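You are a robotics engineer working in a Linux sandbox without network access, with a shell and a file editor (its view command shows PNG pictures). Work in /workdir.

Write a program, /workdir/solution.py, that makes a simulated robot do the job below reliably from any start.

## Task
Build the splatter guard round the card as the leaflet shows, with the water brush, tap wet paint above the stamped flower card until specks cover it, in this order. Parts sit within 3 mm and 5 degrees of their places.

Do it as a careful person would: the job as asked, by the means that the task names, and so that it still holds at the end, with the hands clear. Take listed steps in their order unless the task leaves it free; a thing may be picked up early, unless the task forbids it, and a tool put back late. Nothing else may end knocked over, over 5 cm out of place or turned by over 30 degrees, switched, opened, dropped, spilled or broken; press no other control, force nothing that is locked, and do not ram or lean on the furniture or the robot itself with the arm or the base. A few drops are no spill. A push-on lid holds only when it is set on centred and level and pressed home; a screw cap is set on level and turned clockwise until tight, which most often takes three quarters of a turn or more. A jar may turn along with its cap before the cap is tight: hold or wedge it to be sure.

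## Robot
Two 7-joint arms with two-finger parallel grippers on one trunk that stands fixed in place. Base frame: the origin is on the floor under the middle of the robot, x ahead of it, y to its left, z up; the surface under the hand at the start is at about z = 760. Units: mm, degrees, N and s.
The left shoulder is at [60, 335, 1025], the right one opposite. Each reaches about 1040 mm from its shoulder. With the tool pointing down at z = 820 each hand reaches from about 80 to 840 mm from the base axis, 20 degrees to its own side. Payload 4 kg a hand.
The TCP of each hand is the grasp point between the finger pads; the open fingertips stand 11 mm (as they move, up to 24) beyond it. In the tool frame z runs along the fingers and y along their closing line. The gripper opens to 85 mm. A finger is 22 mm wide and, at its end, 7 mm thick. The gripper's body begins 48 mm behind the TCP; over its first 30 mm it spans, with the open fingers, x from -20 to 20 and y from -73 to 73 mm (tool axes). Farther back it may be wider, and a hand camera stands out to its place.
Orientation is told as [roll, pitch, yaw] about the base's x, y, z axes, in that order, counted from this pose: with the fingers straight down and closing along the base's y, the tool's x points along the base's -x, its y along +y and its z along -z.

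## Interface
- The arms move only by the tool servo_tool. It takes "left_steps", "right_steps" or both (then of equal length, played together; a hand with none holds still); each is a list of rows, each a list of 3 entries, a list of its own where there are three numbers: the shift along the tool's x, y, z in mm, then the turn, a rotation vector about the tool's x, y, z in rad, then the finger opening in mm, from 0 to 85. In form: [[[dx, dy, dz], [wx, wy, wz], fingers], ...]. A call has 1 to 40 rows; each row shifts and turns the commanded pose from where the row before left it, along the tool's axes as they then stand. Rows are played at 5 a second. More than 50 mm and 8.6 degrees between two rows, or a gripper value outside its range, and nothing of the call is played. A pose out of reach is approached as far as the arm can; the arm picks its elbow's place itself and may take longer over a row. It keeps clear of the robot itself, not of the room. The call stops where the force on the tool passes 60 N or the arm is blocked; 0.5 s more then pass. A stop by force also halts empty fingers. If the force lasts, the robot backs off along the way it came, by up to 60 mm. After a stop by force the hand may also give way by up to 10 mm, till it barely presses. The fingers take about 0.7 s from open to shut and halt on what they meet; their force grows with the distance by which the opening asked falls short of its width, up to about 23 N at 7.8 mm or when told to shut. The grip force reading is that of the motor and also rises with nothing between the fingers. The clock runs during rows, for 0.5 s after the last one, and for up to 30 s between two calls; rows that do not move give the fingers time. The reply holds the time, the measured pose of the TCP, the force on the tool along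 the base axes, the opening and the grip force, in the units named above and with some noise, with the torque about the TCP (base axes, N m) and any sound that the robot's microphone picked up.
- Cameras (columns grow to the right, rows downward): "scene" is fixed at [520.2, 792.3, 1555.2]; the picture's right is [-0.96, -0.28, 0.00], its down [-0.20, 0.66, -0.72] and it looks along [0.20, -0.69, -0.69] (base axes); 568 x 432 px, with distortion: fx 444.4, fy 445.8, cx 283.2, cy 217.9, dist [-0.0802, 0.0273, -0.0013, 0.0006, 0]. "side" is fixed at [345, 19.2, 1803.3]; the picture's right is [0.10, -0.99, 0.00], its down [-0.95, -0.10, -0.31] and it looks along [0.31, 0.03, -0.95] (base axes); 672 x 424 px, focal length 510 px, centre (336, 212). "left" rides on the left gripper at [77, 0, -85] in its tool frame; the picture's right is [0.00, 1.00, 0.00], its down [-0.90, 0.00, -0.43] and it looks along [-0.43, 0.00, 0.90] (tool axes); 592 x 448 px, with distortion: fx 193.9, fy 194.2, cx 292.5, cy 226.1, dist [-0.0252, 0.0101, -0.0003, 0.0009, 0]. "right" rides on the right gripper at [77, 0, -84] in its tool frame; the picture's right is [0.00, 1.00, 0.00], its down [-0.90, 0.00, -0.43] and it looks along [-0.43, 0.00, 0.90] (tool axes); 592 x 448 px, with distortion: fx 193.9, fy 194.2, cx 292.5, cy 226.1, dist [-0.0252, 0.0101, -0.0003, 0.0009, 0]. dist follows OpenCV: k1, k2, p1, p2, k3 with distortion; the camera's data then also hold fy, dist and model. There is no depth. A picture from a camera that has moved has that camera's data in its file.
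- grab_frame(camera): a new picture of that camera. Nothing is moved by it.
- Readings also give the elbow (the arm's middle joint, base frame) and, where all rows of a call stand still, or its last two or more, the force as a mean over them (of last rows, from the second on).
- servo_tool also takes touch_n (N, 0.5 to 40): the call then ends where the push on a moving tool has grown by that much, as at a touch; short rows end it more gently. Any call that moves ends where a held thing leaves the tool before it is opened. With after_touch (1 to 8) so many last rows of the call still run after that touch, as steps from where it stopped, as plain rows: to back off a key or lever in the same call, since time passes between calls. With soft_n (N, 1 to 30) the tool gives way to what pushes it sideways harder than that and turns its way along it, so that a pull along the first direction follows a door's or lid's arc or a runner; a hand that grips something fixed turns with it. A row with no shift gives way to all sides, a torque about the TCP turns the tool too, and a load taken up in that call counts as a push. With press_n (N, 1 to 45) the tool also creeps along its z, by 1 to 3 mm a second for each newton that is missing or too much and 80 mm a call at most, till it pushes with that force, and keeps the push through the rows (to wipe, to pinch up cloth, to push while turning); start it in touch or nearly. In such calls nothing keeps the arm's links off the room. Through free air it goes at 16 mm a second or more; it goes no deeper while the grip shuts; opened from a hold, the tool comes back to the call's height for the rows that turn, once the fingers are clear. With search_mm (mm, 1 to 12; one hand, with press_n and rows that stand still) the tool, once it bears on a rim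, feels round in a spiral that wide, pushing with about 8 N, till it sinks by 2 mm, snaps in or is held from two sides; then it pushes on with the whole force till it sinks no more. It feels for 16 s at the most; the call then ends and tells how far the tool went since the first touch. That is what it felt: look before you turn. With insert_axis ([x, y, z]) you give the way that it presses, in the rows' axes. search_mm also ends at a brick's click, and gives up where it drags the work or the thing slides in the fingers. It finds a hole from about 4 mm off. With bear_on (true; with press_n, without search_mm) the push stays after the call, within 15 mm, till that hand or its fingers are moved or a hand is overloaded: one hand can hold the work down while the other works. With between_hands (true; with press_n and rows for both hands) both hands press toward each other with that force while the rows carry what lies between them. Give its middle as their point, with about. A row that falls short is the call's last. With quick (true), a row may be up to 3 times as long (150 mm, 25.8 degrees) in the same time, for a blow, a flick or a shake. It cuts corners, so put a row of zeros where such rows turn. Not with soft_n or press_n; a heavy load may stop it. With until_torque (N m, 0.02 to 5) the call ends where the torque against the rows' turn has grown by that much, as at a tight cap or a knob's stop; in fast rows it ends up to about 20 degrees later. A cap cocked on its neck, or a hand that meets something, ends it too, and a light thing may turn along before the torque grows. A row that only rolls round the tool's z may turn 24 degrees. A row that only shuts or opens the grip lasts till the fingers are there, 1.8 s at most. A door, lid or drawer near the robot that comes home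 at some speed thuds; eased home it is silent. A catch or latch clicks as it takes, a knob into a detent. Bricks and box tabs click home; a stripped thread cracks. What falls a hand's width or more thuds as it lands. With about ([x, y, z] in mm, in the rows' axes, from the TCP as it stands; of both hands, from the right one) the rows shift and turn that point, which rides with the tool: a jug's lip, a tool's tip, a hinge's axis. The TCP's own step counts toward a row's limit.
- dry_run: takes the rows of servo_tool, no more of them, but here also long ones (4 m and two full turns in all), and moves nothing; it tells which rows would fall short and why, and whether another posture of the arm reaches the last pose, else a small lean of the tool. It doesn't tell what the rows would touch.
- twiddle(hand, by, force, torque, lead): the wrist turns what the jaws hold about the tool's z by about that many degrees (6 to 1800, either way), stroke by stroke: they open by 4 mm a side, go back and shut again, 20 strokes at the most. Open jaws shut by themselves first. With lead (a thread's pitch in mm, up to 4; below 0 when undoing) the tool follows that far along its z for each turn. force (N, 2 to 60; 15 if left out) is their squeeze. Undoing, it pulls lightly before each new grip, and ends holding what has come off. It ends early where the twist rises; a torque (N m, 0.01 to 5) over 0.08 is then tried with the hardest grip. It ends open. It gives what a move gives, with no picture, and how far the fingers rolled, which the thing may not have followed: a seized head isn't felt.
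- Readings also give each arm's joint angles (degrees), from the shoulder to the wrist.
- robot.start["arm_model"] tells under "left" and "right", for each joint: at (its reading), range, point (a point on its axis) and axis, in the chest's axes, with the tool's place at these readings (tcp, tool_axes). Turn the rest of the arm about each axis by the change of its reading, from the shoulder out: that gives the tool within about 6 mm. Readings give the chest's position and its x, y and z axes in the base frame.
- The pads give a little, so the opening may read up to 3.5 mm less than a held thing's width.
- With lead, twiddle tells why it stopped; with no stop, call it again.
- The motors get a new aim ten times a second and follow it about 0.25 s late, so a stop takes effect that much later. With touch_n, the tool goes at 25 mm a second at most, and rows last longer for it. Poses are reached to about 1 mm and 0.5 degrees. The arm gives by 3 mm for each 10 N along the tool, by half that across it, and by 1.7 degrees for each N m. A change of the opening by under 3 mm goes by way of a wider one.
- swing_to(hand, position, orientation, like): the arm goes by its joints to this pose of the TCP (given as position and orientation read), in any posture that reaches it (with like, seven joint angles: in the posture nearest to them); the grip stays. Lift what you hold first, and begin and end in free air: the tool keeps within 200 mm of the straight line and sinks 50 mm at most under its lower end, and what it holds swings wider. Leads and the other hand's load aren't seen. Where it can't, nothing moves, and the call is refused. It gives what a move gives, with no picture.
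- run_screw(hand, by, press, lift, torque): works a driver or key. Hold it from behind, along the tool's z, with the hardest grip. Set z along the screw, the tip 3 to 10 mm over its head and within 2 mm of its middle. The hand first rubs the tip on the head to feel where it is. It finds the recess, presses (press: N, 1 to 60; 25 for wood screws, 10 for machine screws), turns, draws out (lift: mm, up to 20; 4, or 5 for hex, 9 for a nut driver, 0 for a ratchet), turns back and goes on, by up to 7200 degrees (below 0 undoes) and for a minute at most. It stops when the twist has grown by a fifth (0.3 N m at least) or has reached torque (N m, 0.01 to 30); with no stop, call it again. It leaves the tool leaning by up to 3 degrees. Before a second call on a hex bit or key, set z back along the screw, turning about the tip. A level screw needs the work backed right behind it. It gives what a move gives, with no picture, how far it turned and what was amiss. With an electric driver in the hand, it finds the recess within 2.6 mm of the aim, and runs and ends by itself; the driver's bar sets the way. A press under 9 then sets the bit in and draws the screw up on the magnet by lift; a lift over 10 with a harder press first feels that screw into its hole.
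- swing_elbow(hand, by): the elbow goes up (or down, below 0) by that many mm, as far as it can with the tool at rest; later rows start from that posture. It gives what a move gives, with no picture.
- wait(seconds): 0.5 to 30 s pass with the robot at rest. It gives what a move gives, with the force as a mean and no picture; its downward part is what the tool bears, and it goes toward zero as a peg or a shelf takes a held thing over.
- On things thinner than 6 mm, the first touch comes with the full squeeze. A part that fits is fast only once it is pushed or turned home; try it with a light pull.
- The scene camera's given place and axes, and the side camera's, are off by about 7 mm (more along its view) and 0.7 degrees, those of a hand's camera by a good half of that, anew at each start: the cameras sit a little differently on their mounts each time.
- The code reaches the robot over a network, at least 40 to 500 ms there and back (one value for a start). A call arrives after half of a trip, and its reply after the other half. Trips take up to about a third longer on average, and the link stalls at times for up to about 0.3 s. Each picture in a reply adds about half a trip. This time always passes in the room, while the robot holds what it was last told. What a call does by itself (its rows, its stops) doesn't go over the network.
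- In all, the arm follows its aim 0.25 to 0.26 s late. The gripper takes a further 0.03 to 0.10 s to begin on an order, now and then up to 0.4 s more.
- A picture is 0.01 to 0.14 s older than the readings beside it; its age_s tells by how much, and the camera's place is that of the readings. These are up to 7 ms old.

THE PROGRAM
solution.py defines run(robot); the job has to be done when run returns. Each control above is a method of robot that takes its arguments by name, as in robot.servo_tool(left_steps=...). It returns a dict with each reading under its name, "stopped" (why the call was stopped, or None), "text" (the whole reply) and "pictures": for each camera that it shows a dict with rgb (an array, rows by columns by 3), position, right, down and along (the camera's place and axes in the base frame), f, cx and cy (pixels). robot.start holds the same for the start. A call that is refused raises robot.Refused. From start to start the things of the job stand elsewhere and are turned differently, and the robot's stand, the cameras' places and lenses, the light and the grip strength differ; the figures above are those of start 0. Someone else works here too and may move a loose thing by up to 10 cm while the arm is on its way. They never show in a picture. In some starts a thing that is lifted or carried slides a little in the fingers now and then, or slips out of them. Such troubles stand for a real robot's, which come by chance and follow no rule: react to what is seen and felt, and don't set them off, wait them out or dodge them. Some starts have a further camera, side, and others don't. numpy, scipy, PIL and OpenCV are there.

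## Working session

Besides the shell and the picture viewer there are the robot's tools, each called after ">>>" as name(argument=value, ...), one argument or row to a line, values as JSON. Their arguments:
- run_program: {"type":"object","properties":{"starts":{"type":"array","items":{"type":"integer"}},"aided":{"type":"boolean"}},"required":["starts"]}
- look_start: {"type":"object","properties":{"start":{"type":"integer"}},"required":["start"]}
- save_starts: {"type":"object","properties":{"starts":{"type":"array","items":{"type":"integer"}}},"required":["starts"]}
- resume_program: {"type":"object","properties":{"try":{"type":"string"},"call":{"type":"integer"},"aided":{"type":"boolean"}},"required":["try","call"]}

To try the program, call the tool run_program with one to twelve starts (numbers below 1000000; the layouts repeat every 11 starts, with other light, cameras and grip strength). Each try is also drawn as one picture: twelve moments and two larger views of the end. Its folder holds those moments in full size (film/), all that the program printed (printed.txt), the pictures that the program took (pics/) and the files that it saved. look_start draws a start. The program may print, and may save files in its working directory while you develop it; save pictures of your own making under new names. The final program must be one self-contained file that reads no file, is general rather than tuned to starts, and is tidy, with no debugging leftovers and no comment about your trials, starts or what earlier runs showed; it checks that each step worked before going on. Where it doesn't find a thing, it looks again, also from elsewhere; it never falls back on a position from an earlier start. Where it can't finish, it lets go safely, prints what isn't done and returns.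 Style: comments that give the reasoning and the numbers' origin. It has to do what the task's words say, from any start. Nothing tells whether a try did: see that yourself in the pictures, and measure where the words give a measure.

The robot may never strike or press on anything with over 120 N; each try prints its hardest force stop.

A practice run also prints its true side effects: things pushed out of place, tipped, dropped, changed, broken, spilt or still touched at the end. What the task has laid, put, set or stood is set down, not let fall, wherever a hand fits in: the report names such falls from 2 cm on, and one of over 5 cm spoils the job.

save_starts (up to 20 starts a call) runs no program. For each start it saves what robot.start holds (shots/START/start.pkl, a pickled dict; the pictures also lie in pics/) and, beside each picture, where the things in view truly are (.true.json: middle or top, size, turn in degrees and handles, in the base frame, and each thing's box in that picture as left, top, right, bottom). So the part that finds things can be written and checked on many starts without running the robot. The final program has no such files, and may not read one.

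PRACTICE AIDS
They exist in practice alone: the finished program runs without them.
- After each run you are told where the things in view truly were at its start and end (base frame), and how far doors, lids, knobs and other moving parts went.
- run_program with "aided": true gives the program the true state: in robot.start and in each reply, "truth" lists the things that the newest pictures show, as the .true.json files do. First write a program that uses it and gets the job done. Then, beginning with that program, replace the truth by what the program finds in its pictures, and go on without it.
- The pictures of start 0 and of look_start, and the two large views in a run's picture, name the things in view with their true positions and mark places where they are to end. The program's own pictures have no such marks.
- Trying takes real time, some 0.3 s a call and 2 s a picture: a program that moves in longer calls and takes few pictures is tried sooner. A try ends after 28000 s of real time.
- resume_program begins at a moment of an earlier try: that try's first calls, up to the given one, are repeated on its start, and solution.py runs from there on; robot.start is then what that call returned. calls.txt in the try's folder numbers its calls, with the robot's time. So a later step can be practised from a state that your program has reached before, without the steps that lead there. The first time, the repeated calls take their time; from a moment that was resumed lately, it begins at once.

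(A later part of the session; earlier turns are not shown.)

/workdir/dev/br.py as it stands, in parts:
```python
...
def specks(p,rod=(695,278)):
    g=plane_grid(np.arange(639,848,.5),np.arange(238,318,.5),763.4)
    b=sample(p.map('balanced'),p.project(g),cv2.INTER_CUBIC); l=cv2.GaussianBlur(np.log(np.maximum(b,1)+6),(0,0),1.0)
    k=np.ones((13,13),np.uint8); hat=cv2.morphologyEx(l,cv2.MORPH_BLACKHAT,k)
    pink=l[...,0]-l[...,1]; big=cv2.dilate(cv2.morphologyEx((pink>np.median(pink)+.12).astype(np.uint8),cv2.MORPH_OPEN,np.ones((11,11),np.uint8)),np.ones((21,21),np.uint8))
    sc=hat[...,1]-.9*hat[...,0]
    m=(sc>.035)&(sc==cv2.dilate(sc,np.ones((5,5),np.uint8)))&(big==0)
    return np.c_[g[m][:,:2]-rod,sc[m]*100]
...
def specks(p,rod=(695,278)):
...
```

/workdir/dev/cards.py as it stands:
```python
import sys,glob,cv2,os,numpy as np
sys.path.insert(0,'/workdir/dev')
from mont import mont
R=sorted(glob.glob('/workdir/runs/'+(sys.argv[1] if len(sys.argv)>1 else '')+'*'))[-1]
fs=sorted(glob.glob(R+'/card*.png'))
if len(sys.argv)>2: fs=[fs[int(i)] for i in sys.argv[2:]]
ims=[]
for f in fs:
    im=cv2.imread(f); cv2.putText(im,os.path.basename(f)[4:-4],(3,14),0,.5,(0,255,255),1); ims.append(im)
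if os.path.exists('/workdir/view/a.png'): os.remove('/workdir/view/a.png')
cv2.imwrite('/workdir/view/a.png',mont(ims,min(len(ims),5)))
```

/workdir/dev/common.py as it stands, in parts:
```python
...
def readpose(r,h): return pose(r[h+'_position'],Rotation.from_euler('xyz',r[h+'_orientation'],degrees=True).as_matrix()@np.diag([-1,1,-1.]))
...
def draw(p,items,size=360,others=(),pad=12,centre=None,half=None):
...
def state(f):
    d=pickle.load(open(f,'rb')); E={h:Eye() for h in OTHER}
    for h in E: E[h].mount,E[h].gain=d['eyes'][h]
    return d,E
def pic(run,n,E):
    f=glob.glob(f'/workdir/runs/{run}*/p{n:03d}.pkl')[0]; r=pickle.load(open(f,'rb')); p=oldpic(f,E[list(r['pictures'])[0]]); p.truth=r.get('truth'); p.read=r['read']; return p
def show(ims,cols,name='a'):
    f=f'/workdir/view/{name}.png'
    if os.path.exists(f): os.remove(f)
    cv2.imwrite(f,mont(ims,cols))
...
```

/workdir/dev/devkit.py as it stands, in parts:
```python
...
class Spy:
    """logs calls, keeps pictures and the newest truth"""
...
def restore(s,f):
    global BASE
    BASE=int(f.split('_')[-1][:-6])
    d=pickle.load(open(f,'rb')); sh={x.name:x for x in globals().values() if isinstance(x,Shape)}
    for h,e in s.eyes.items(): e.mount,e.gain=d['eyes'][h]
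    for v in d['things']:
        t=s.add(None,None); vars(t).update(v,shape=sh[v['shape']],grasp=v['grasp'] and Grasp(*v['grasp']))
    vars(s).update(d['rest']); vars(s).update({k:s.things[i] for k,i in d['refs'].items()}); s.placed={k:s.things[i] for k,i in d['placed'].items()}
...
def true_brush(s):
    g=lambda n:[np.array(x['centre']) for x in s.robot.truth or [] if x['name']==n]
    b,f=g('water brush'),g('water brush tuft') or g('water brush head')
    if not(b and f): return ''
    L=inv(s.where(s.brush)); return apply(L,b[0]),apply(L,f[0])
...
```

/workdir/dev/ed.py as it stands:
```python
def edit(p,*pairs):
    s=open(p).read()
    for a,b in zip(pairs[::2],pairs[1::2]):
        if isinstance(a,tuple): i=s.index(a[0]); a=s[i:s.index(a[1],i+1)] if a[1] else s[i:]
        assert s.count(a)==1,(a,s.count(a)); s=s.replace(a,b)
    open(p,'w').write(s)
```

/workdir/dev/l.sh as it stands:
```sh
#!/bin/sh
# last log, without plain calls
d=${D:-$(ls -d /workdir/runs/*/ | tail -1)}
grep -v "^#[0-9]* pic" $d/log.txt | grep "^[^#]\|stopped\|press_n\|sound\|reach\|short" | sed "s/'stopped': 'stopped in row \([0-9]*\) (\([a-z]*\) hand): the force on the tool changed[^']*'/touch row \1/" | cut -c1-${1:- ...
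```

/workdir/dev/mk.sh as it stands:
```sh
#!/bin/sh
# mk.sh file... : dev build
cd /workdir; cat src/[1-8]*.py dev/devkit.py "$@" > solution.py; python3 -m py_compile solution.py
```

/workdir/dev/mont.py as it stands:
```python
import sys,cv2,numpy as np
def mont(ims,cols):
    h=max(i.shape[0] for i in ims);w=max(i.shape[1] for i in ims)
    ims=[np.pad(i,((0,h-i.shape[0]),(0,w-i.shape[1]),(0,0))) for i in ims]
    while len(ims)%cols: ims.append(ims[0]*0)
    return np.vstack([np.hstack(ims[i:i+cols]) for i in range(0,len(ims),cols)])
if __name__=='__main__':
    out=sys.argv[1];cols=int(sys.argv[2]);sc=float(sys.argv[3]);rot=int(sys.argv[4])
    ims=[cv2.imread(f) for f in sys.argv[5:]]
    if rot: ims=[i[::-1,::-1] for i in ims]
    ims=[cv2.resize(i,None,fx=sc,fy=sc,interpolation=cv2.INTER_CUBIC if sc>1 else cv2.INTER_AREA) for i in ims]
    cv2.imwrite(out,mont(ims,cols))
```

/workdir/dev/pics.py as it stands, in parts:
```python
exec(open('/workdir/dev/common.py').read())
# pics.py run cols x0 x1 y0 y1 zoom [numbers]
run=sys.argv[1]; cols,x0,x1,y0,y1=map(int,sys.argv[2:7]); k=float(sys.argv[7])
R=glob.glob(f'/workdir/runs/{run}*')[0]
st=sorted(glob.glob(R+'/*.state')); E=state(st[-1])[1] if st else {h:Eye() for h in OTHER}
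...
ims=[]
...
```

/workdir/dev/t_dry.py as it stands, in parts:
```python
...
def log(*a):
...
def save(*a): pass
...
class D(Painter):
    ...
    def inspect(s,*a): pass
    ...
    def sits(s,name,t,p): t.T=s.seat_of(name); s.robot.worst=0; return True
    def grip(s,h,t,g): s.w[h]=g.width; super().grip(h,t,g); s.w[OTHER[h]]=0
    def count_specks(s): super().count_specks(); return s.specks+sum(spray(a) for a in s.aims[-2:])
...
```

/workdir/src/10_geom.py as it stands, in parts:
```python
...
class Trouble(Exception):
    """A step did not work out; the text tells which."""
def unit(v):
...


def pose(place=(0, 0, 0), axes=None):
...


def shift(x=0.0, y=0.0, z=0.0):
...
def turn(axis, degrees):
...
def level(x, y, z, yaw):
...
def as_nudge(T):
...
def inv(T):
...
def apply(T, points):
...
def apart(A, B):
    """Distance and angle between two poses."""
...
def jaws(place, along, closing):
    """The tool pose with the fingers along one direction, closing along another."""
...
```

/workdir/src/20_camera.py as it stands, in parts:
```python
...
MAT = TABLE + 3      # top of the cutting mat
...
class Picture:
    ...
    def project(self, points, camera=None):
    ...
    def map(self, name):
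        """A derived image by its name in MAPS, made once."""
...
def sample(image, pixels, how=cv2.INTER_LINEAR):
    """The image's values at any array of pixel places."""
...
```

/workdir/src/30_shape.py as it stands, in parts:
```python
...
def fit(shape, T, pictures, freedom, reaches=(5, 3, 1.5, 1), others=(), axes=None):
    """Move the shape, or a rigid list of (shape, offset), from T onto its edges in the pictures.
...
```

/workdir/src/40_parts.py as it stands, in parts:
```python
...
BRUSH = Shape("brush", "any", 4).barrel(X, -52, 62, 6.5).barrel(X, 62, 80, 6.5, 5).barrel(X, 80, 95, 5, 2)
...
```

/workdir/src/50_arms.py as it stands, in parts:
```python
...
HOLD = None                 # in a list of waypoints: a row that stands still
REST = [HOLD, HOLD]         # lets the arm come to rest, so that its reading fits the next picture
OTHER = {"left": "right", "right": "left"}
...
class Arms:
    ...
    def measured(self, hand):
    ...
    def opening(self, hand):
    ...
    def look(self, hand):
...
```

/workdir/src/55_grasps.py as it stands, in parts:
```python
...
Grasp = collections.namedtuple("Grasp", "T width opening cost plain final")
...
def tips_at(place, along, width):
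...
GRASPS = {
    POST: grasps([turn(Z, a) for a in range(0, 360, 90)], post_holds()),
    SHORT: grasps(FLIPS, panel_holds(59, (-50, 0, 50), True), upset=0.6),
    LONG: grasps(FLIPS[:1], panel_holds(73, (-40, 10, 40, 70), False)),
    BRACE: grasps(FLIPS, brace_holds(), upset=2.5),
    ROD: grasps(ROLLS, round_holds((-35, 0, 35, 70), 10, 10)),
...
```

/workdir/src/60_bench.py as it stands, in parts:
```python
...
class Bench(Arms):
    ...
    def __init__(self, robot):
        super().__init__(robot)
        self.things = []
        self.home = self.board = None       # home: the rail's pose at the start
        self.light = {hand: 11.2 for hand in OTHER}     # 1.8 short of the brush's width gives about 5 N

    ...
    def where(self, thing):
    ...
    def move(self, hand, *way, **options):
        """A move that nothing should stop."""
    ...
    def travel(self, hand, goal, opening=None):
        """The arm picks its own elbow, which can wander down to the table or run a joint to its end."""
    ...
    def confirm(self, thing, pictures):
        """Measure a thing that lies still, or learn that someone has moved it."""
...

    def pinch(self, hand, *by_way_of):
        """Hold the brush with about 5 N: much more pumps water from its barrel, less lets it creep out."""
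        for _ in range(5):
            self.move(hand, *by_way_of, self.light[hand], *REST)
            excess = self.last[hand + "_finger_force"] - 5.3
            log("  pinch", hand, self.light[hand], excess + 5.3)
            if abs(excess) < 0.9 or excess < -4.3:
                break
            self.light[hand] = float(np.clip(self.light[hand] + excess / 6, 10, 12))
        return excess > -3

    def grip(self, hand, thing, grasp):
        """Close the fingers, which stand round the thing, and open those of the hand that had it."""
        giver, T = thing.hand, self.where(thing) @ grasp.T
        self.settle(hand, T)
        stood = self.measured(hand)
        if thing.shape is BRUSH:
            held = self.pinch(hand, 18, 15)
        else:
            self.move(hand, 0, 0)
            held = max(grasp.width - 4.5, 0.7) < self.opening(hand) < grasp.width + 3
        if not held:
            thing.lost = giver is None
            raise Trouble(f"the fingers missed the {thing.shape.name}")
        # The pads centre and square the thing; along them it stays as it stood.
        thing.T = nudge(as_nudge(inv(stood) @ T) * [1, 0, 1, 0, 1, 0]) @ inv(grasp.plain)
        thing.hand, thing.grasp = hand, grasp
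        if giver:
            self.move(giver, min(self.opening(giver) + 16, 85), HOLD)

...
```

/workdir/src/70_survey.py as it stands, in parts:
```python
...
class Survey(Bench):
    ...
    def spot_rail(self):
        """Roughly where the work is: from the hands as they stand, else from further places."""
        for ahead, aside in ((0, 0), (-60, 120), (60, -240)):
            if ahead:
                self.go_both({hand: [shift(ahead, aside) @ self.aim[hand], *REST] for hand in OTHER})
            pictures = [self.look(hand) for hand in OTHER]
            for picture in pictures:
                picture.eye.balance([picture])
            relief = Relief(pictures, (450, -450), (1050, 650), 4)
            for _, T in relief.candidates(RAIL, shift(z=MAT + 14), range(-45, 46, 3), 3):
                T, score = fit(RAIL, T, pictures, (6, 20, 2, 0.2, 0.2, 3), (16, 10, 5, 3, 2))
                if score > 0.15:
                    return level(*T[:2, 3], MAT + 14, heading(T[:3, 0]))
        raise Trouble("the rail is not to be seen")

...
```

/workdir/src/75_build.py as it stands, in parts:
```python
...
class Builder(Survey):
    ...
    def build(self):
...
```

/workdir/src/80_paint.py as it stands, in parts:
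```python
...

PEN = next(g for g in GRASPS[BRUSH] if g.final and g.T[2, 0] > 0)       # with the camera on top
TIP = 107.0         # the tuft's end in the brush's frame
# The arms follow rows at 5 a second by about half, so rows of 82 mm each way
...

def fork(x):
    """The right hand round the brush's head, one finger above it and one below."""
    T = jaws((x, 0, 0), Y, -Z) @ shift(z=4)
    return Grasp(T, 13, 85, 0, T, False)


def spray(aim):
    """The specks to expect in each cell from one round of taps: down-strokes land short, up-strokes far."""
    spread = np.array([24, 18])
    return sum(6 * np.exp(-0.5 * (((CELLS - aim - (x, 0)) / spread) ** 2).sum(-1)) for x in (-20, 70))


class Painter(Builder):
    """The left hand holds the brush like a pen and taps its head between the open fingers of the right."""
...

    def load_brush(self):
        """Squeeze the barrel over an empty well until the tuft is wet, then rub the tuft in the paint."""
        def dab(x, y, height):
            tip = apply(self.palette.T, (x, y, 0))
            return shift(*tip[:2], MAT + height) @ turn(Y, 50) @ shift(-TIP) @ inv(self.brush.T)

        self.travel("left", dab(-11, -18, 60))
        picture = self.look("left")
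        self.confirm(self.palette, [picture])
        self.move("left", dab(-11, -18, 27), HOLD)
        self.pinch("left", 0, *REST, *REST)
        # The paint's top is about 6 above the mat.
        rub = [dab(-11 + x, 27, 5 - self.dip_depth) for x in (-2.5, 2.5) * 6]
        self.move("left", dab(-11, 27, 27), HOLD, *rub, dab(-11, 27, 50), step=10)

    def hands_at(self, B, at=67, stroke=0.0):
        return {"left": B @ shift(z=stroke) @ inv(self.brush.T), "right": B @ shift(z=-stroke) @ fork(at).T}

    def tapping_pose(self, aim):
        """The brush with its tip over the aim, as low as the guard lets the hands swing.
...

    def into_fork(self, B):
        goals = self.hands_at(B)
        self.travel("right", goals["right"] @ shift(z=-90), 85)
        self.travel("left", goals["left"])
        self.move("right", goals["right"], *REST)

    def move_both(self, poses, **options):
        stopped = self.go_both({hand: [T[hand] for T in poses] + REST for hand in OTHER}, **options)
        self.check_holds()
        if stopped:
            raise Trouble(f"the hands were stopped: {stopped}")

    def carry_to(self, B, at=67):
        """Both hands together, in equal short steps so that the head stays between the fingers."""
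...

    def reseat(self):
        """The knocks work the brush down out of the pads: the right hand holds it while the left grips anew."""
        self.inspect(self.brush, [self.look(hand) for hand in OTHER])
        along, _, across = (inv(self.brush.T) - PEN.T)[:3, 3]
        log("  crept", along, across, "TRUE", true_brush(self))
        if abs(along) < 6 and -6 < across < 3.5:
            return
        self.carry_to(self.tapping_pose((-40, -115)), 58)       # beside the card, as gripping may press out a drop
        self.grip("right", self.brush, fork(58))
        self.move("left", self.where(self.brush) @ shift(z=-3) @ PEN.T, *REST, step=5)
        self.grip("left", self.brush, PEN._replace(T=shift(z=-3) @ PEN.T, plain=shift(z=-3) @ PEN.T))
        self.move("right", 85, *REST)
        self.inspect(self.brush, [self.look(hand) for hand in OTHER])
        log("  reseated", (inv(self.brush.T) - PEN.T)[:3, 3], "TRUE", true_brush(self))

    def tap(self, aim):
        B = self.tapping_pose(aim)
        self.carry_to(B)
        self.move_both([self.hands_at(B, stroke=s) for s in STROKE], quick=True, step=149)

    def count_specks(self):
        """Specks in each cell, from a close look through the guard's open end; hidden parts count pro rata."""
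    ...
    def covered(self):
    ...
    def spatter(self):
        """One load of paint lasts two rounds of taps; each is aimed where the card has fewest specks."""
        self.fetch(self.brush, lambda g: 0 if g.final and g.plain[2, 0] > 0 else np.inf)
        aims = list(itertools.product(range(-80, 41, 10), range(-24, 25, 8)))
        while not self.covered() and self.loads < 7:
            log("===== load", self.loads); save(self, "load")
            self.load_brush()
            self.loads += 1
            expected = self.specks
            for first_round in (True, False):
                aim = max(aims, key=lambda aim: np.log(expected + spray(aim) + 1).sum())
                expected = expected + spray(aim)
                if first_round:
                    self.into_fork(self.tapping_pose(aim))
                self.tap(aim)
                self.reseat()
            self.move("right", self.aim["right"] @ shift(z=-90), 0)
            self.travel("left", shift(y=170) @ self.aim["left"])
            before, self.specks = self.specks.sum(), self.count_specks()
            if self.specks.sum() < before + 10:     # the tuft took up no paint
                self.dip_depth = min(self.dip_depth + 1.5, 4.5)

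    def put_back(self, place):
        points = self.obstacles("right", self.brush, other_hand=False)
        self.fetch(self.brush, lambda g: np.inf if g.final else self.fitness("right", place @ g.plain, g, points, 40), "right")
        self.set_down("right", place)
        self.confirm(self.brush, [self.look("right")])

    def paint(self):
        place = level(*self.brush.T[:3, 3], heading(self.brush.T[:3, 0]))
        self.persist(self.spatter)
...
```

```bash
cd /workdir; python3 - <<'E'
exec(open('dev/ed.py').read())
edit('src/60_bench.py',
('    def pinch(','    def grip('),'''    def pinch(self, hand):
        """Hold the brush with about 5.5 N: much more pumps water from its barrel, less lets it creep out."""
        for _ in range(4):
            self.move(hand, 15, self.light[hand], *REST)
            excess = self.last[hand + "_finger_force"] - 5.5
            log("  pinch", hand, self.light[hand], excess + 5.5)
            if abs(excess) < 1 or excess < -4.5:
                break
            self.light[hand] = float(np.clip(self.light[hand] + excess / 5, 10, 12))
        return excess > -3

''',
'''            held = self.pinch(hand, 18, 15)''','''            self.move(hand, 19)     # by steps, as the pads' impact also pumps
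            held = self.pinch(hand)''',
'{hand: 11.2 for hand in OTHER}     # 1.8 short','{hand: 11.4 for hand in OTHER}     # 1.6 short')
edit('src/80_paint.py',
'''PEN = next(g for g in GRASPS[BRUSH] if g.final and g.T[2, 0] > 0)       # with the camera on top
''','',
'''def fork(x):
    """The right hand round the brush's head, one finger above it and one below."""
    T = jaws((x, 0, 0), Y, -Z) @ shift(z=4)
    return Grasp(T, 13, 85, 0, T, False)
''','''def on_brush(T):
    return Grasp(T, 13, 29, 0, T, True)


def fork(x):
    """The right hand round the brush's head, one finger above it and one below."""
    return jaws((x, 0, 0), Y, -Z) @ shift(z=4)
''',
'TIP = 107.0 ','''# The knocks work the brush down across the pads, so it starts 3 above their middle.
PEN = jaws(tips_at((0, 0, -3), X, 13), X, -Y)
ASIDE = (-40, 125)      # from the card's middle: where a drop from the brush does no harm
TIP = 107.0 ''',
'fork(at).T}','fork(at)}',
('    def load_brush(','    def hands_at('),'''    def dab(self, x, height):
        """The left hand's pose with the tuft over the pink paint."""
        tip = apply(self.palette.T, (x - 11, 27, 0))
        return shift(*tip[:2], MAT + height) @ turn(Y, 50) @ shift(-TIP) @ inv(self.brush.T)

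    def load_brush(self):
        """Rub the wet tuft in the paint, whose top is about 6 above the mat."""
        self.confirm(self.palette, [self.look("left")])
        rub = [self.dab(x, 5 - self.dip_depth) for x in (-2.5, 2.5) * 6]
        self.move("left", self.dab(0, 27), HOLD, *rub, self.dab(0, 50), step=10)
        self.loads += 1

''',
('    def reseat(','    def tap('),'''    def creep(self):
        """How far the brush has slid back along the pads, and down across them."""
        self.inspect(self.brush, [self.look(hand) for hand in OTHER])
        back, _, down = (inv(self.brush.T) - PEN)[:3, 3]
        log("  crept", back, down, "TRUE", true_brush(self), self.last["left_finger_force"])
        return back, down

    def regrip(self, squeeze):
        """The right hand holds the head while the left grips anew, after a squeeze that wets the tuft if asked."""
        self.carry_to(self.tapping_pose(ASIDE), 58)
        self.grip("right", self.brush, on_brush(fork(58)), *([0, HOLD, HOLD] if squeeze else []))
        self.move("left", self.where(self.brush) @ PEN, *REST, step=5)
        self.grip("left", self.brush, on_brush(PEN))
        self.move("right", 85, *REST)
        self.creep()

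''',
('        aims = list(','    def put_back('),'''        aims = list(itertools.product(range(-80, 41, 10), range(-24, 25, 8)))
        self.into_fork(self.tapping_pose(ASIDE))
        self.creep()
        while True:
            log("===== load", self.loads); save(self, "load")
            self.regrip(squeeze=True)
            self.move("right", self.aim["right"] @ shift(z=-90), 0)
            self.travel("left", self.dab(0, 60))
            if self.loads:
                before, self.specks = self.specks.sum(), self.count_specks()
                if self.covered() or self.loads >= 7:
                    return
                if self.specks.sum() < before + 10:     # the tuft took up no paint
                    self.dip_depth = min(self.dip_depth + 1.5, 4.5)
            self.load_brush()
            expected = self.specks
            for first_round in (True, False):
                aim = max(aims, key=lambda aim: np.log(expected + spray(aim) + 1).sum())
                expected = expected + spray(aim)
                if first_round:
                    self.into_fork(self.tapping_pose(aim))
                self.tap(aim)
                back, down = self.creep()
                if first_round and (abs(back) > 8 or not -3 < down < 6):    # at 17 down it would fall
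                    self.regrip(squeeze=False)

''')
edit('src/60_bench.py','def grip(self, hand, thing, grasp):','def grip(self, hand, thing, grasp, *parting):',
'self.move(giver, min(self.opening(giver) + 16, 85), HOLD)','self.move(giver, *parting, min(self.opening(giver) + 16, 85), HOLD)')
E
cat > dev/main_c.py <<'E'
import traceback
def run(robot):
    j=Painter(Spy(robot)); restore(j,'/workdir/runs/054_start17/load_208.state'); j.mishaps=20
    try: j.spatter(); save(j,'put'); j.put_back(level(610,66,769.5,180)); j.build()
    except Exception: log(traceback.format_exc())
E
dev/mk.sh dev/main_c.py; python3 dev/t_dry.py 11 14 | cut -c100-
```

```text
brush 2.8/2 (-40, 125)h130 TIGHT left -0 ['spatter', 'into_fork', 'travel'] (-40, 125)h130 == 372s 54 pics cpu 20
















brush 2.4/2 (-40, 125)h130 (-40, 125)h130 == 365s 54 pics cpu 14
```

```bash
cd /workdir; python3 dev/t_dry.py 14 | tail -8 | cut -c1-200
```

```text
    self.regrip(squeeze=True)
    ~~~~~~~~~~~^^^^^^^^^^^^^^
  File "/workdir/src/80_paint.py", line 102, in regrip
    self.grip("right", self.brush, on_brush(fork(58)), *([0, HOLD, HOLD] if squeeze else []))
    ~~~~~~~~~^^^^^^^^^^^^^^^^^^^^^^^^^^^^^^^^^^^^^^^^^^^^^^^^^^^^^^^^^^^^^^^^^^^^^^^^^^^^^^^^
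TypeError: D.grip() takes 4 positional arguments but 7 were given

14 | post 2.9/2 | post 0.3/1 | short 2.3/2 | long  0.1/1 | long  0.2/1 | brace 5.1/2 | rod 1.0/1 | brush 2.4/2 (-40, 125)h130 (-40, 125)h130 == 365s 54 pics cpu 15
```

```bash
cd /workdir; sed -i 's/def grip(s,h,t,g): s.w\[h\]=g.width; super().grip(h,t,g)/def grip(s,h,t,g,*a): s.w[h]=g.width; super().grip(h,t,g,*a)/' dev/t_dry.py; python3 dev/t_dry.py 14 11 | tail -8 | cut -c100-800
```

```text
brush 2.4/2 (-40, 125)h130 (-40, 125)h130 (-20, 0)h155 (-20, 0)h155 (-50, 0)h130 (-40, 125)h130 (0, 0)h155 (0, 0)h155 (-50, 0)h130 (-40, 125)h130 (0, -8)h160 (0, -8)h160 (-10, 16)h160 (-40, 125)h130 (-50, -16)h130 (-50, -16)h130 (-50, 16)h130 (-40, 125)h130 | brush 2.4/2 TIGHT right -4 ['put_back', 'set_down', 'travel'] == 630s 94 pics cpu 18
brush 2.8/2 (-40, 125)h130 TIGHT left -0 ['spatter', 'into_fork', 'travel'] (-40, 125)h130 (-20, 0)h155 (-20, 0)h155 (-50, 0)h130 (-40, 125)h130 (0, 0)h155 (0, 0)h155 (-50, 0)h130 (-40, 125)h130 (0, -8)h160 (0, -8)h160 (-10, 16)h160 (-40, 125)h130 (-50, -16)h130 (-50, -16)h130 (-50, 16)h130 (-40, 125)h130 | brush 2.7/2 == 640s 94 pics cpu 25
/workdir/src/60_bench.py:329: UserWarning: Gimbal lock detected. Setting third angle to zero since it is not possible to uniquely determine all angles.
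  for hand, grasp in self.plan(thing, ends, last):
```

>>> resume_program(
  try="054_start17",
  call=208,
  aided=true,
)

```text
start 17: the program ran to its end; ended at 509 s after 6 calls; force stops 0; side effects: none; picture: runs/058_start17/film.png
truly, at the start (base frame, mm): grooved post middle [547.0, -291.0, 801.0], turned -94.0 degrees; long guard panel middle [588.0, -38.0, 805.0], turned -1.0 degrees; grooved post middle [567.0, -150.0, 810.0], turned -134.0 degrees; long guard panel middle [587.0, -76.0, 805.0], turned -1.0 degrees; short guard panel middle [582.0, -114.0, 798.0], turned -1.0 degrees; wooden guard brace middle [580.0, -203.0, 774.0], turned -1.0 degrees; wooden tapping rod middle [580.0, -239.0, 786.0], turned -91.0 degrees; water brush middle [610.0, 66.0, 770.0], turned 90.0 degrees; stamped flower card middle [643.0, 228.0, 763.0], its own corners [[535.0, 272.0, 763.0], [536.0, 183.0, 763.0], [752.0, 185.0, 763.0], [751.0, 273.0, 763.0]], 100% lying open; water brush head middle [540.0, 66.0, 770.0], turned 90.0 degrees; sponge middle [745.0, -375.0, 776.0]; small project board middle [582.0, -138.0, 773.0], turned -91.0 degrees; paper towel middle [775.0, -230.0, 760.0], its own corners [[721.0, -169.0, 760.0], [710.0, -279.0, 760.0], [829.0, -291.0, 760.0], [840.0, -182.0, 760.0]], 100% lying open; water jug middle [890.0, -360.0, 832.0], turned -30.0 degrees; cutting mat middle [701.0, 300.0, 761.0], turned -90.0 degrees
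truly, at the end (base frame, mm): grooved post middle [776.0, 149.0, 808.0], turned 1.0 degrees; long guard panel middle [663.0, 307.0, 799.0], turned 1.0 degrees; grooved post middle [774.0, 309.0, 808.0], turned -89.0 degrees; long guard panel middle [664.0, 147.0, 799.0], turned 1.0 degrees; short guard panel middle [774.0, 228.0, 806.0], turned 91.0 degrees; wooden guard brace middle [775.0, 228.0, 842.0], turned -89.0 degrees; wooden tapping rod middle [594.0, 227.0, 823.0], turned -180.0 degrees; water brush middle [500.0, 61.0, 899.0], turned 177.0 degrees; stamped flower card middle [643.0, 228.0, 763.0], its own corners [[535.0, 272.0, 763.0], [536.0, 183.0, 763.0], [752.0, 185.0, 763.0], [751.0, 273.0, 763.0]], 100% lying open; water brush head middle [499.0, -5.0, 876.0], turned 177.0 degrees; small project board middle [582.0, -138.0, 773.0], turned -91.0 degrees; cutting mat middle [701.0, 300.0, 761.0], turned -90.0 degrees; green guard rail middle [775.0, 229.0, 770.0], turned -89.0 degrees; rinse jar middle [800.0, -100.0, 801.0], turned -90.0 degrees; brush cover middle [856.0, 44.0, 771.0], turned 20.0 degrees; porcelain palette middle [620.0, 485.0, 771.0], turned -55.0 degrees
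truly, parts that move: water brush tuft turns from 0 (shut) to 65 (open) degrees: 0 at the start, 0 to 0 on the way, 0 at the end
```

```bash
cd /workdir; dev/l.sh 330 | sed 's/rival.*//; s/array//g'; python3 dev/cards.py
```

```text
plan brush 0.0 [('[-23.9   0.    0.5] rpy[180.  -89.9   0. ]', 29)]
  tap pose (-40, 125) 130
#209 t480.3  R29 [433.9, 319.7, 998.0] F[-0.2, -0.2, -0.2] w29.9 q[58, 45, -23, 97, -50, -52, -53] e1322  {'right hand out of reach, approached as far as the arm can': 'row 23 (row 23: the arm would meet the other arm; short by 14.0 mm and 6.0 degrees)'} 
#210 t481.7 swing_elbow R0 [434.2, 319.3, 998.2] F[0.4, 0.2, -0.3] w29.9 {'by': 150.0} {'right hand out of reach, approached as far as the arm can': 'row 1'} 
#211 t483.2  R6 [434.3, 319.3, 998.2] F[0.0, -0.3, -0.2] w85.3  {'right hand out of reach, approached as far as the arm can': 'row 1 (row 1: the arm would meet the other arm; short by 37.0 mm and 2.0 degrees)'} 
  tight route right -1.12
#214 t508.5  R30 [432.4, 295.4, 1101.0] F[-0.1, 0.5, 0.5] w85.3 q[-82, -37, -134, 95, -52, -10, -81] e1357  {'right hand out of reach, approached as far as the arm can': 'row 22 (row 22: the arm would meet the other arm; short by 39.0 mm and 3.0 degrees)'} 
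Traceback (most recent call last):
  File "solution.py", line 2001, in run
    try: j.spatter(); save(j,'put'); j.put_back(level(610,66,769.5,180)); j.build()
         ~~~~~~~~~^^
  File "solution.py", line 1894, in spatter
    self.into_fork(self.tapping_pose(ASIDE))
    ~~~~~~~~~~~~~~^^^^^^^^^^^^^^^^^^^^^^^^^^
  File "solution.py", line 1824, in into_fork
    self.travel("right", goals["right"] @ shift(z=-90), 85)
    ~~~~~~~~~~~^^^^^^^^^^^^^^^^^^^^^^^^^^^^^^^^^^^^^^^^^^^^
  File "solution.py", line 1158, in travel
    raise Trouble(f"the {hand} arm does not reach")
<run_path>.Trouble: the right arm does not reachTraceback (most recent call last):
  File "/workdir/dev/cards.py", line 11, in <module>
    cv2.imwrite('/workdir/view/a.png',mont(ims,min(len(ims),5)))
                                      ~~~~^^^^^^^^^^^^^^^^^^^^^
  File "/workdir/dev/mont.py", line 3, in mont
    h=max(i.shape[0] for i in ims);w=max(i.shape[1] for i in ims)
ValueError: max() iterable argument is empty
```

```bash
cd /workdir; python3 - <<'E'
exec(open('dev/ed.py').read())
edit('src/80_paint.py',
('    def into_fork(','    def move_both('),'''    def into_fork(self, B):
        goals = self.hands_at(B)
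        moves = [("right", goals["right"] @ shift(z=-90), 85), ("left", goals["left"])]
        leftward = goals["left"][1, 3] > self.aim["left"][1, 3]
        for move in moves[::-1] if leftward else moves:     # so that the arms don't cross
            self.travel(*move)
        self.move("right", goals["right"], *REST)

''')
E
dev/mk.sh dev/main_c.py
```

```text
(no output)
```

>>> resume_program(
  try="054_start17",
  call=208,
  aided=true,
)

```text
start 17: the program ran to its end; ended at 557 s after 40 calls; force stops 0; side effects: water brush/cap is still touched; picture: runs/059_start17/film.png
truly, at the start (base frame, mm): grooved post middle [547.0, -291.0, 801.0], turned -94.0 degrees; long guard panel middle [588.0, -38.0, 805.0], turned -1.0 degrees; grooved post middle [567.0, -150.0, 810.0], turned -134.0 degrees; long guard panel middle [587.0, -76.0, 805.0], turned -1.0 degrees; short guard panel middle [582.0, -114.0, 798.0], turned -1.0 degrees; wooden guard brace middle [580.0, -203.0, 774.0], turned -1.0 degrees; wooden tapping rod middle [580.0, -239.0, 786.0], turned -91.0 degrees; water brush middle [610.0, 66.0, 770.0], turned 90.0 degrees; stamped flower card middle [643.0, 228.0, 763.0], its own corners [[535.0, 272.0, 763.0], [536.0, 183.0, 763.0], [752.0, 185.0, 763.0], [751.0, 273.0, 763.0]], 100% lying open; water brush head middle [540.0, 66.0, 770.0], turned 90.0 degrees; sponge middle [745.0, -375.0, 776.0]; small project board middle [582.0, -138.0, 773.0], turned -91.0 degrees; paper towel middle [775.0, -230.0, 760.0], its own corners [[721.0, -169.0, 760.0], [710.0, -279.0, 760.0], [829.0, -291.0, 760.0], [840.0, -182.0, 760.0]], 100% lying open; water jug middle [890.0, -360.0, 832.0], turned -30.0 degrees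; cutting mat middle [701.0, 300.0, 761.0], turned -90.0 degrees
truly, at the end (base frame, mm): grooved post middle [776.0, 149.0, 808.0], turned 1.0 degrees; long guard panel middle [663.0, 307.0, 799.0], turned 1.0 degrees; grooved post middle [774.0, 309.0, 808.0], turned -89.0 degrees; long guard panel middle [664.0, 147.0, 799.0], turned 1.0 degrees; short guard panel middle [774.0, 228.0, 806.0], turned 91.0 degrees; wooden guard brace middle [775.0, 228.0, 842.0], turned -89.0 degrees; wooden tapping rod middle [594.0, 227.0, 823.0], turned -180.0 degrees; water brush middle [542.0, 436.0, 912.0], turned 58.0 degrees; stamped flower card middle [643.0, 228.0, 763.0], its own corners [[535.0, 272.0, 763.0], [536.0, 183.0, 763.0], [752.0, 185.0, 763.0], [751.0, 273.0, 763.0]], 100% lying open; water brush head middle [582.0, 381.0, 900.0], turned 58.0 degrees; water brush tuft middle [601.0, 356.0, 894.0], turned to 0.1 degrees (shut 0.0, open 65.0); porcelain palette middle [620.0, 485.0, 771.0], turned -55.0 degrees; cutting mat middle [701.0, 300.0, 761.0], turned -90.0 degrees; green guard rail middle [775.0, 229.0, 770.0], turned -89.0 degrees; splatter guard leaflet middle [884.0, 310.0, 902.0], turned -90.0 degrees; paper offcut middle [856.0, 555.0, 763.0], its own corners [[810.0, 592.0, 763.0], [802.0, 532.0, 763.0], [901.0, 519.0, 763.0], [909.0, 578.0, 763.0]], 100% lying open
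truly, parts that move: water brush tuft turns from 0 (shut) to 65 (open) degrees: 0 at the start, -0.1 to 0.2 on the way, 0.1 at the end
```

```bash
cd /workdir; dev/l.sh 330 | sed 's/rival.*//; s/array//g'; python3 dev/cards.py
```

```text
plan brush 0.0 [('[-23.9   0.    0.5] rpy[180.  -89.9   0. ]', 29)]
  tap pose (-40, 125) 130
  refit brush [-0.05  0.02 -0.05  0.   -0.03 -0.03] 0.64 
  crept 0.12 3.6 TRUE (([-1.99, -0.45,  1.19]), ([99.43, -1.01, -1.28])) 5.6
===== load 0
SAVED load call 213
  tap pose (-40, 125) 130
  pinch right 11.67 2.6
  pinch right 11.09 4.3
  pinch right 10.85 4.1
  pinch right 10.57 3.7
  pinch left 11.65 4.7
  refit brush [ 0.17  0.01 -0.62  0.   -0.04 -0.01] 0.64 
  crept 0.28 1.17 TRUE (([-1.56,  0.32,  0.7 ]), ([99.49, -0.32,  0.13])) 4.4
  refit palette [-0.18 -0.11 -0.01 -0.    0.   -0.68] 0.95 
  tap pose (-20, 0) 155
  tap pose (-20, 0) 155
  refit brush [-1.98  0.03 -0.13  0.   -0.89 -0.02] 0.37 
  crept -5.08 1.56 TRUE (([-3.46,  0.16, -0.46]), ([97.83, -0.89,  0.03])) 4.6
  tap pose (-50, 0) 130
  refit brush [-0.67 -0.03  0.68  0.    0.32  0.02] 0.47 
  crept -0.96 1.14 TRUE (([ 3.08,  0.11, -1.51]), ([104.38,   0.45,   0.18])) 5.6
===== load 1
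SAVED load call 242
  tap pose (-40, 125) 130
  pinch right 10.21 7.6
  pinch right 10.63 7.0
  pinch right 10.93 13.0
  pinch right 12.0 2.1
Traceback (most recent call last):
  File "solution.py", line 2003, in run
    try: j.spatter(); save(j,'put'); j.put_back(level(610,66,769.5,180)); j.build()
         ~~~~~~~~~^^
  File "solution.py", line 1900, in spatter
    self.regrip(squeeze=True)
    ~~~~~~~~~~~^^^^^^^^^^^^^^
  File "solution.py", line 1852, in regrip
    self.grip("right", self.brush, on_brush(fork(58)), *([0, HOLD, HOLD] if squeeze else []))
    ~~~~~~~~~^^^^^^^^^^^^^^^^^^^^^^^^^^^^^^^^^^^^^^^^^^^^^^^^^^^^^^^^^^^^^^^^^^^^^^^^^^^^^^^^
  File "solution.py", line 1313, in grip
    raise Trouble(f"the fingers missed the {thing.shape.name}")
<run_path>.Trouble: the fingers missed the brushTraceback (most recent call last):
  File "/workdir/dev/cards.py", line 11, in <module>
    cv2.imwrite('/workdir/view/a.png',mont(ims,min(len(ims),5)))
                                      ~~~~^^^^^^^^^^^^^^^^^^^^^
  File "/workdir/dev/mont.py", line 3, in mont
    h=max(i.shape[0] for i in ims);w=max(i.shape[1] for i in ims)
ValueError: max() iterable argument is empty
```

```bash
cd /workdir; grep "^#" runs/059_start17/log.txt | sed "s/F\[[^]]*\]//g" | grep -v "L[1-4] \|R[1-4] " | cut -c1-210; python3 dev/pics.py 059 4 146 446 60 360 1.2
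```

```text
#209 t478.1  L15 [526.6, 456.7, 920.5]  w13.2 q[-51, 55, 2, 101, -71, 87, 142] e1268   
#210 t484.7  R24 [515.1, 333.4, 925.8]  w85.0 q[99, 74, 67, 91, -175, 24, 8] e1135   
#212 pic left 
#213 pic right 
#220 t500.4  L5 [526.2, 456.8, 919.7]  w29.0   
#226 pic left 
#227 pic right 
#229 t516.3  L12 [550.1, 510.1, 922.8]  w13.1 q[-22, 22, 13, 122, -91, 25, 115] e1415   
#230 pic left 
#231 t522.8  L24 [549.8, 509.3, 912.3]  w13.1 q[-21, 24, 13, 124, -96, 25, 120] e1410   
#232 t525.9  R7 [535.2, 208.7, 950.0]  w85.0   
#233 t529.2  L12 [546.9, 332.1, 941.1]  w13.1 q[-40, 49, -2, 117, -84, 79, 149] e1303   
#234 t531.0  R5 [604.0, 262.2, 924.5]  w85.0   
#236 t536.8  L15 [547.7, 332.2, 942.4]  w13.1 q[-62, 55, -33, 116, -73, 56, 144] e1273 R15 [603.7, 262.5, 924.9]  w85.0 q[91, 82, 80, 94, -161, 40, -13] e1074 {'quick': 1.0}  
#237 pic left 
#238 pic right 
#240 t544.0  L15 [514.9, 335.1, 918.1]  w13.1 q[-66, 62, -32, 120, -74, 58, 156] e1224 R15 [572.0, 262.1, 901.2]  w85.0 q[95, 85, 79, 98, -166, 40, -12] e1053 {'quick': 1.0}  
#241 pic left 
#242 pic right 
#243 t547.8  L7 [525.4, 459.1, 916.8]  w13.1 R7 [575.8, 395.1, 901.8]  w85.0   
```

View /workdir/view/a.png

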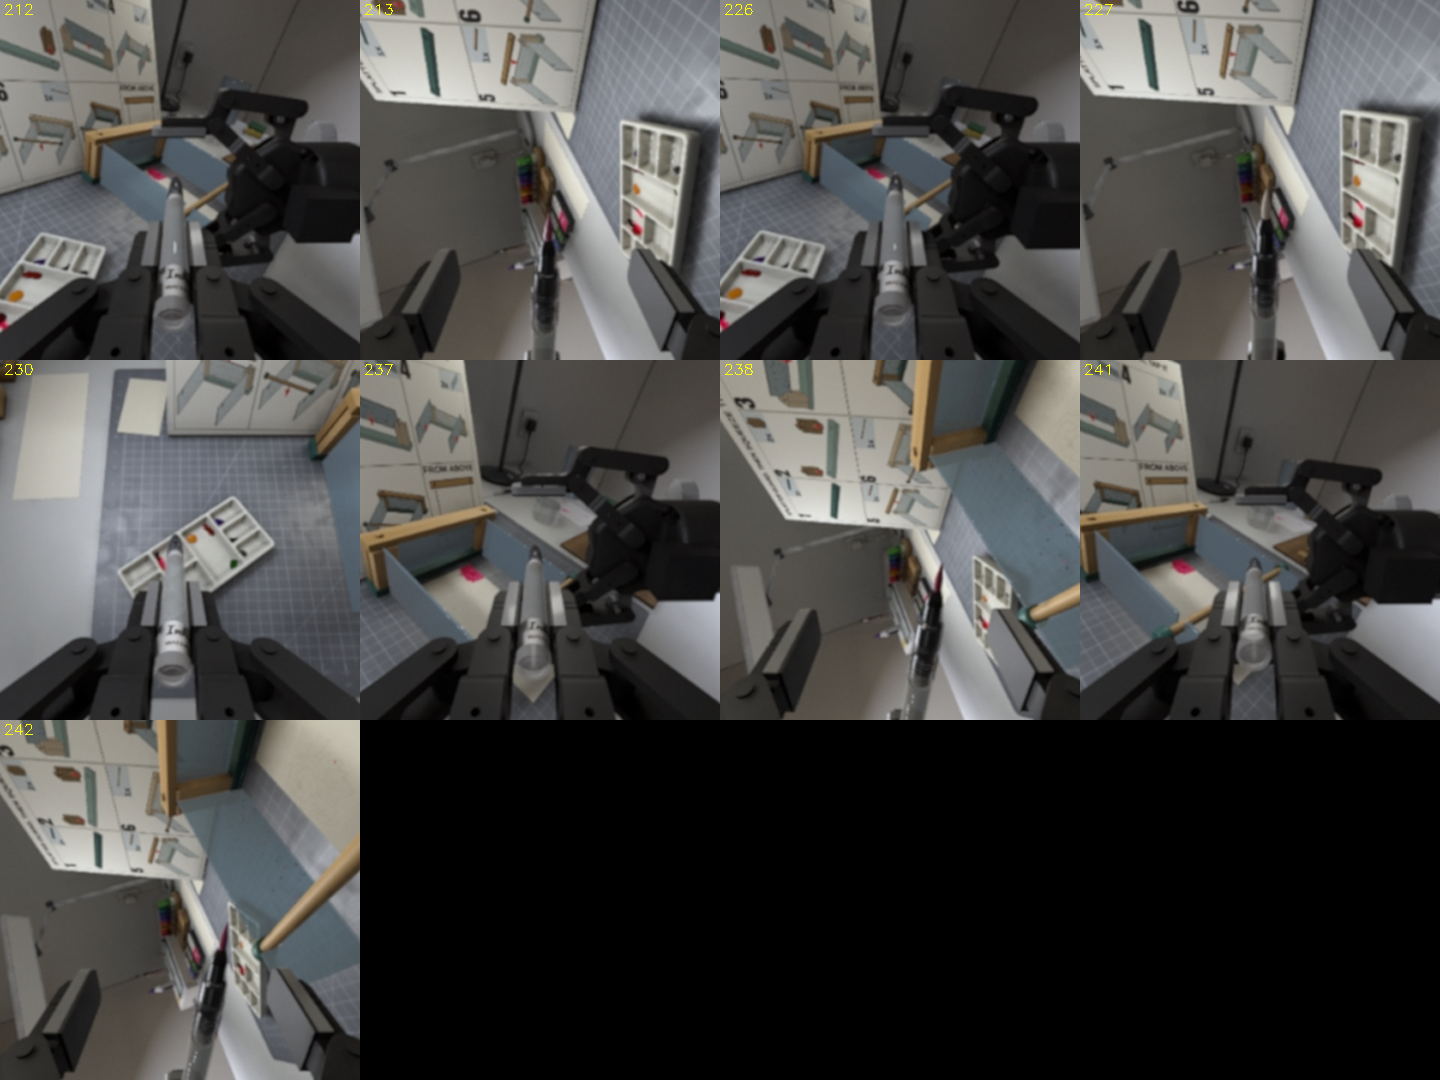

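```bash
cd /workdir; grep "L13" runs/051_start3/log.txt | sed "s/F\[[^]]*\]//g" | cut -c1-200 | head -4; cat > dev/t_pen.py <<'E'
exec(open('/workdir/dev/common.py').read())
d,E=state('/workdir/runs/059_start17/load_213.state'); ims=[]
for n in (212,226,237,241):
    P=[pic('059',n+k,E) for k in (0,1)]; tr={t['name']:np.array(t['centre']) for p in P for t in p.truth}
    b,f=tr['water brush'],tr['water brush tuft']; H=readpose(P[0].read,'left')
    x=unit(f-b); y=unit(H[:3,1]-x*(x@H[:3,1])); T=pose(b+1.0*x,np.column_stack([x,y,np.cross(x,y)]))
    for p in P:
        out=[]
        for dx in (-6,0,6):
            U,q=fit(BRUSH,T@shift(dx),[p],(3,.3,3,.3,3,.3),(5,3,1.5,1),(),H[:3,:3]); out.append(f'{as_nudge(inv(T)@U)[[0,2,4]].round(1)} {q:.2f}')
        print(n,*out)
    ims+=[draw(p,[(BRUSH,T)],440) for p in P]
show(ims[2:],3)
E
python3 dev/t_pen.py
```

```text
#2 t43.2  L13 [550.8, 459.5, 890.4]  w13.2 q[-53, 31, -40, 127, -22, -10, 48]   
#12 t63.8  L13 [511.3, 297.2, 895.3]  w13.2 q[-85, 104, -73, 119, 0, 19, 97] R13 [566.6, 224.5, 892.4]  w85.2 q[41, 59, -23, 102, -24, -62, -63] {'quick': 1.0}  
#21 t82.8  L13 [567.3, 298.3, 892.8]  w13.2 q[-78, 102, -74, 111, -10, 21, 104] R13 [621.2, 221.7, 891.0]  w85.5 q[30, 63, -33, 95, -20, -58, -53] {'quick': 1.0}  
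#30 t102.2  L13 [617.0, 301.3, 894.5]  w13.2 q[-72, 101, -76, 103, -12, 24, 104] R13 [672.8, 228.3, 890.1]  w85.1 q[25, 68, -38, 86, -18, -52, -46] {'quick': 1.0}  
212 [-7.2 -2.9 -3.8] 0.74 [-2.4  0.8 -1.9] 0.76 [ 2.3 -0.7 -1.3] 0.79
212 [-4.5 -0.  -0. ] 0.63 [ 1.8  0.2 -0.7] 0.51 [2.9 0.4 0.3] 0.63
226 [-9.1 -2.4 -2.5] 0.67 [ 1.4  3.3 -0.7] 0.68 [ 2.2 -0.4 -2.4] 0.76
226 [-5.8  0.8  0.5] 0.65 [0.6 0.7 0.3] 0.58 [ 4.9  0.7 -0.1] 0.59
237 [-7.1  0.4 -0.4] 0.73 [ 0.9  0.6 -3.4] 0.87 [ 1.6 -0.3 -1.7] 0.80
237 [-4.7  0.1 -0.3] 0.68 [1.3 0.1 0.2] 0.65 [1.6 0.1 0.2] 0.65
241 [-2.  -1.4  0.2] 0.87 [-3.1  0.4 -3.2] 0.75 [-0.8 -0.4 -4.2] 0.70
241 [-5.2 -0.8 -0.5] 0.70 [ 1.  -0.8  0. ] 0.63 [ 1.4 -0.8  0.1] 0.64
```

View /workdir/view/a.png

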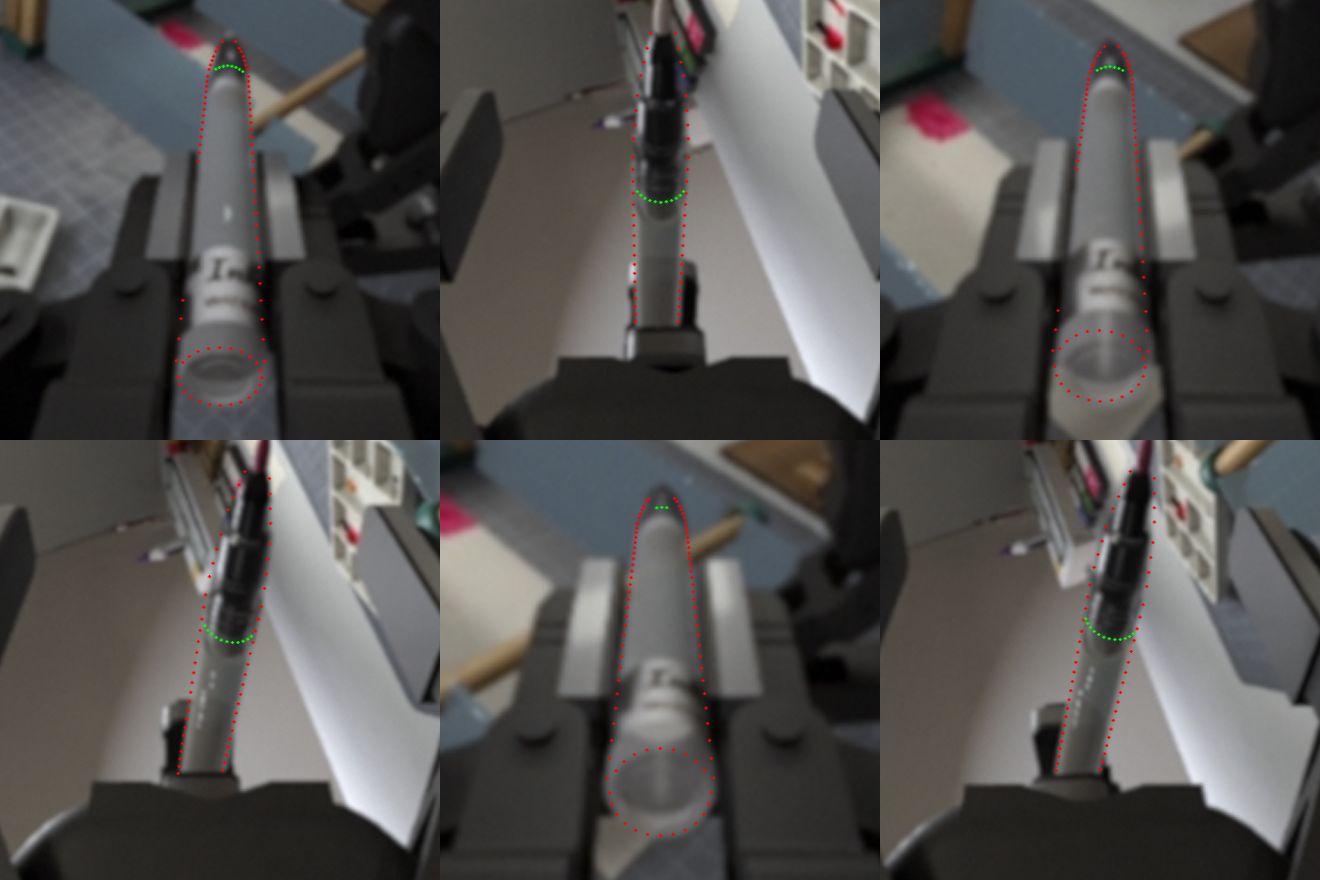

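```bash
cd /workdir; python3 - <<'E'
exec(open('dev/ed.py').read())
edit('src/80_paint.py',
'''def spray(aim):''','''def nozzle_shift(B, picture):
    """How far the brush stands out beyond pose B, by where its black nozzle ends in the pale or red tuft."""
    xs = np.arange(-25, 25, 0.5)
    line = apply(B, np.outer(95 + xs, X)[:, None] + np.outer(np.arange(-11, 5) + 0.5, X))
    red = sample(picture.map("log"), picture.project(line))[..., 0]
    rise = red[:, 11:].mean(1) - red[:, :11].mean(1)
    log("  nozzle", xs[rise.argmax()], rise.max())
    return xs[rise.argmax()] if rise.max() > 0.4 else 0.0


def spray(aim):''',
'''        self.inspect(self.brush, [self.look(hand) for hand in OTHER])
        back,''','''        pictures = [self.look(hand) for hand in OTHER]
        self.inspect(self.brush, pictures)
        self.brush.T = self.brush.T @ shift(nozzle_shift(self.where(self.brush), pictures[1]))
        back,''',
'''        if stopped:
            raise Trouble(f"the hands were stopped: {stopped}")''','''        if stopped or any(max(apart(poses[-1][hand], self.measured(hand))) > 6 for hand in OTHER):
            raise Trouble(f"the hands were held up: {stopped or 'out of reach'}")''')
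edit('src/60_bench.py',
('    def pinch(','    def grip('),'''    def pinch(self, hand):
        """Hold the brush with about 5.5 N: much more pumps water from its barrel, less lets it creep out.

        The left hand sets this by feel. The right one, which holds the stiff head, need not.
        """
        for _ in range(4):
            self.move(hand, 15, self.light - 0.5 * (hand == "right"), *REST)
            excess = self.last[hand + "_finger_force"] - 5.5
            log("  pinch", hand, self.light, excess + 5.5, self.opening(hand))
            if abs(excess) < 1 or excess < -4.3 or hand == "right":
                break
            self.light = float(np.clip(self.light + excess / 5, 10.6, 11.8))
        return excess > -4.3

''','self.light = {hand: 11.4 for hand in OTHER}     # 1.6','self.light = 11.4       # 1.6')
E
cat >> dev/t_pen.py <<'E'
E
sed -i 's/^    ims+=/    nozzle_shift(T,P[1]); nozzle_shift(T@shift(-8,0,.7),P[1]); ims+=/; s/^        print(n,\*out)//' dev/t_pen.py; python3 dev/t_pen.py
sed -i 's/j.mishaps=20/j.mishaps=20; j.light=11.65/' dev/main_c.py; dev/mk.sh dev/main_c.py
```

```text
  nozzle -2.0 1.0829418
  nozzle 6.0 1.163012
  nozzle -2.5 1.3833358
  nozzle 5.5 1.3968093
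  nozzle -1.5 1.133672
  nozzle 6.5 1.0925632
  nozzle -2.0 1.033901
  nozzle 6.0 1.2138164
```

```bash
cd /workdir; sed -i 's/np.outer(95 + xs, X)/np.outer(93.5 + xs, X)/' src/80_paint.py; grep -c "93.5" src/80_paint.py; dev/mk.sh dev/main_c.py
```

```text
1
```

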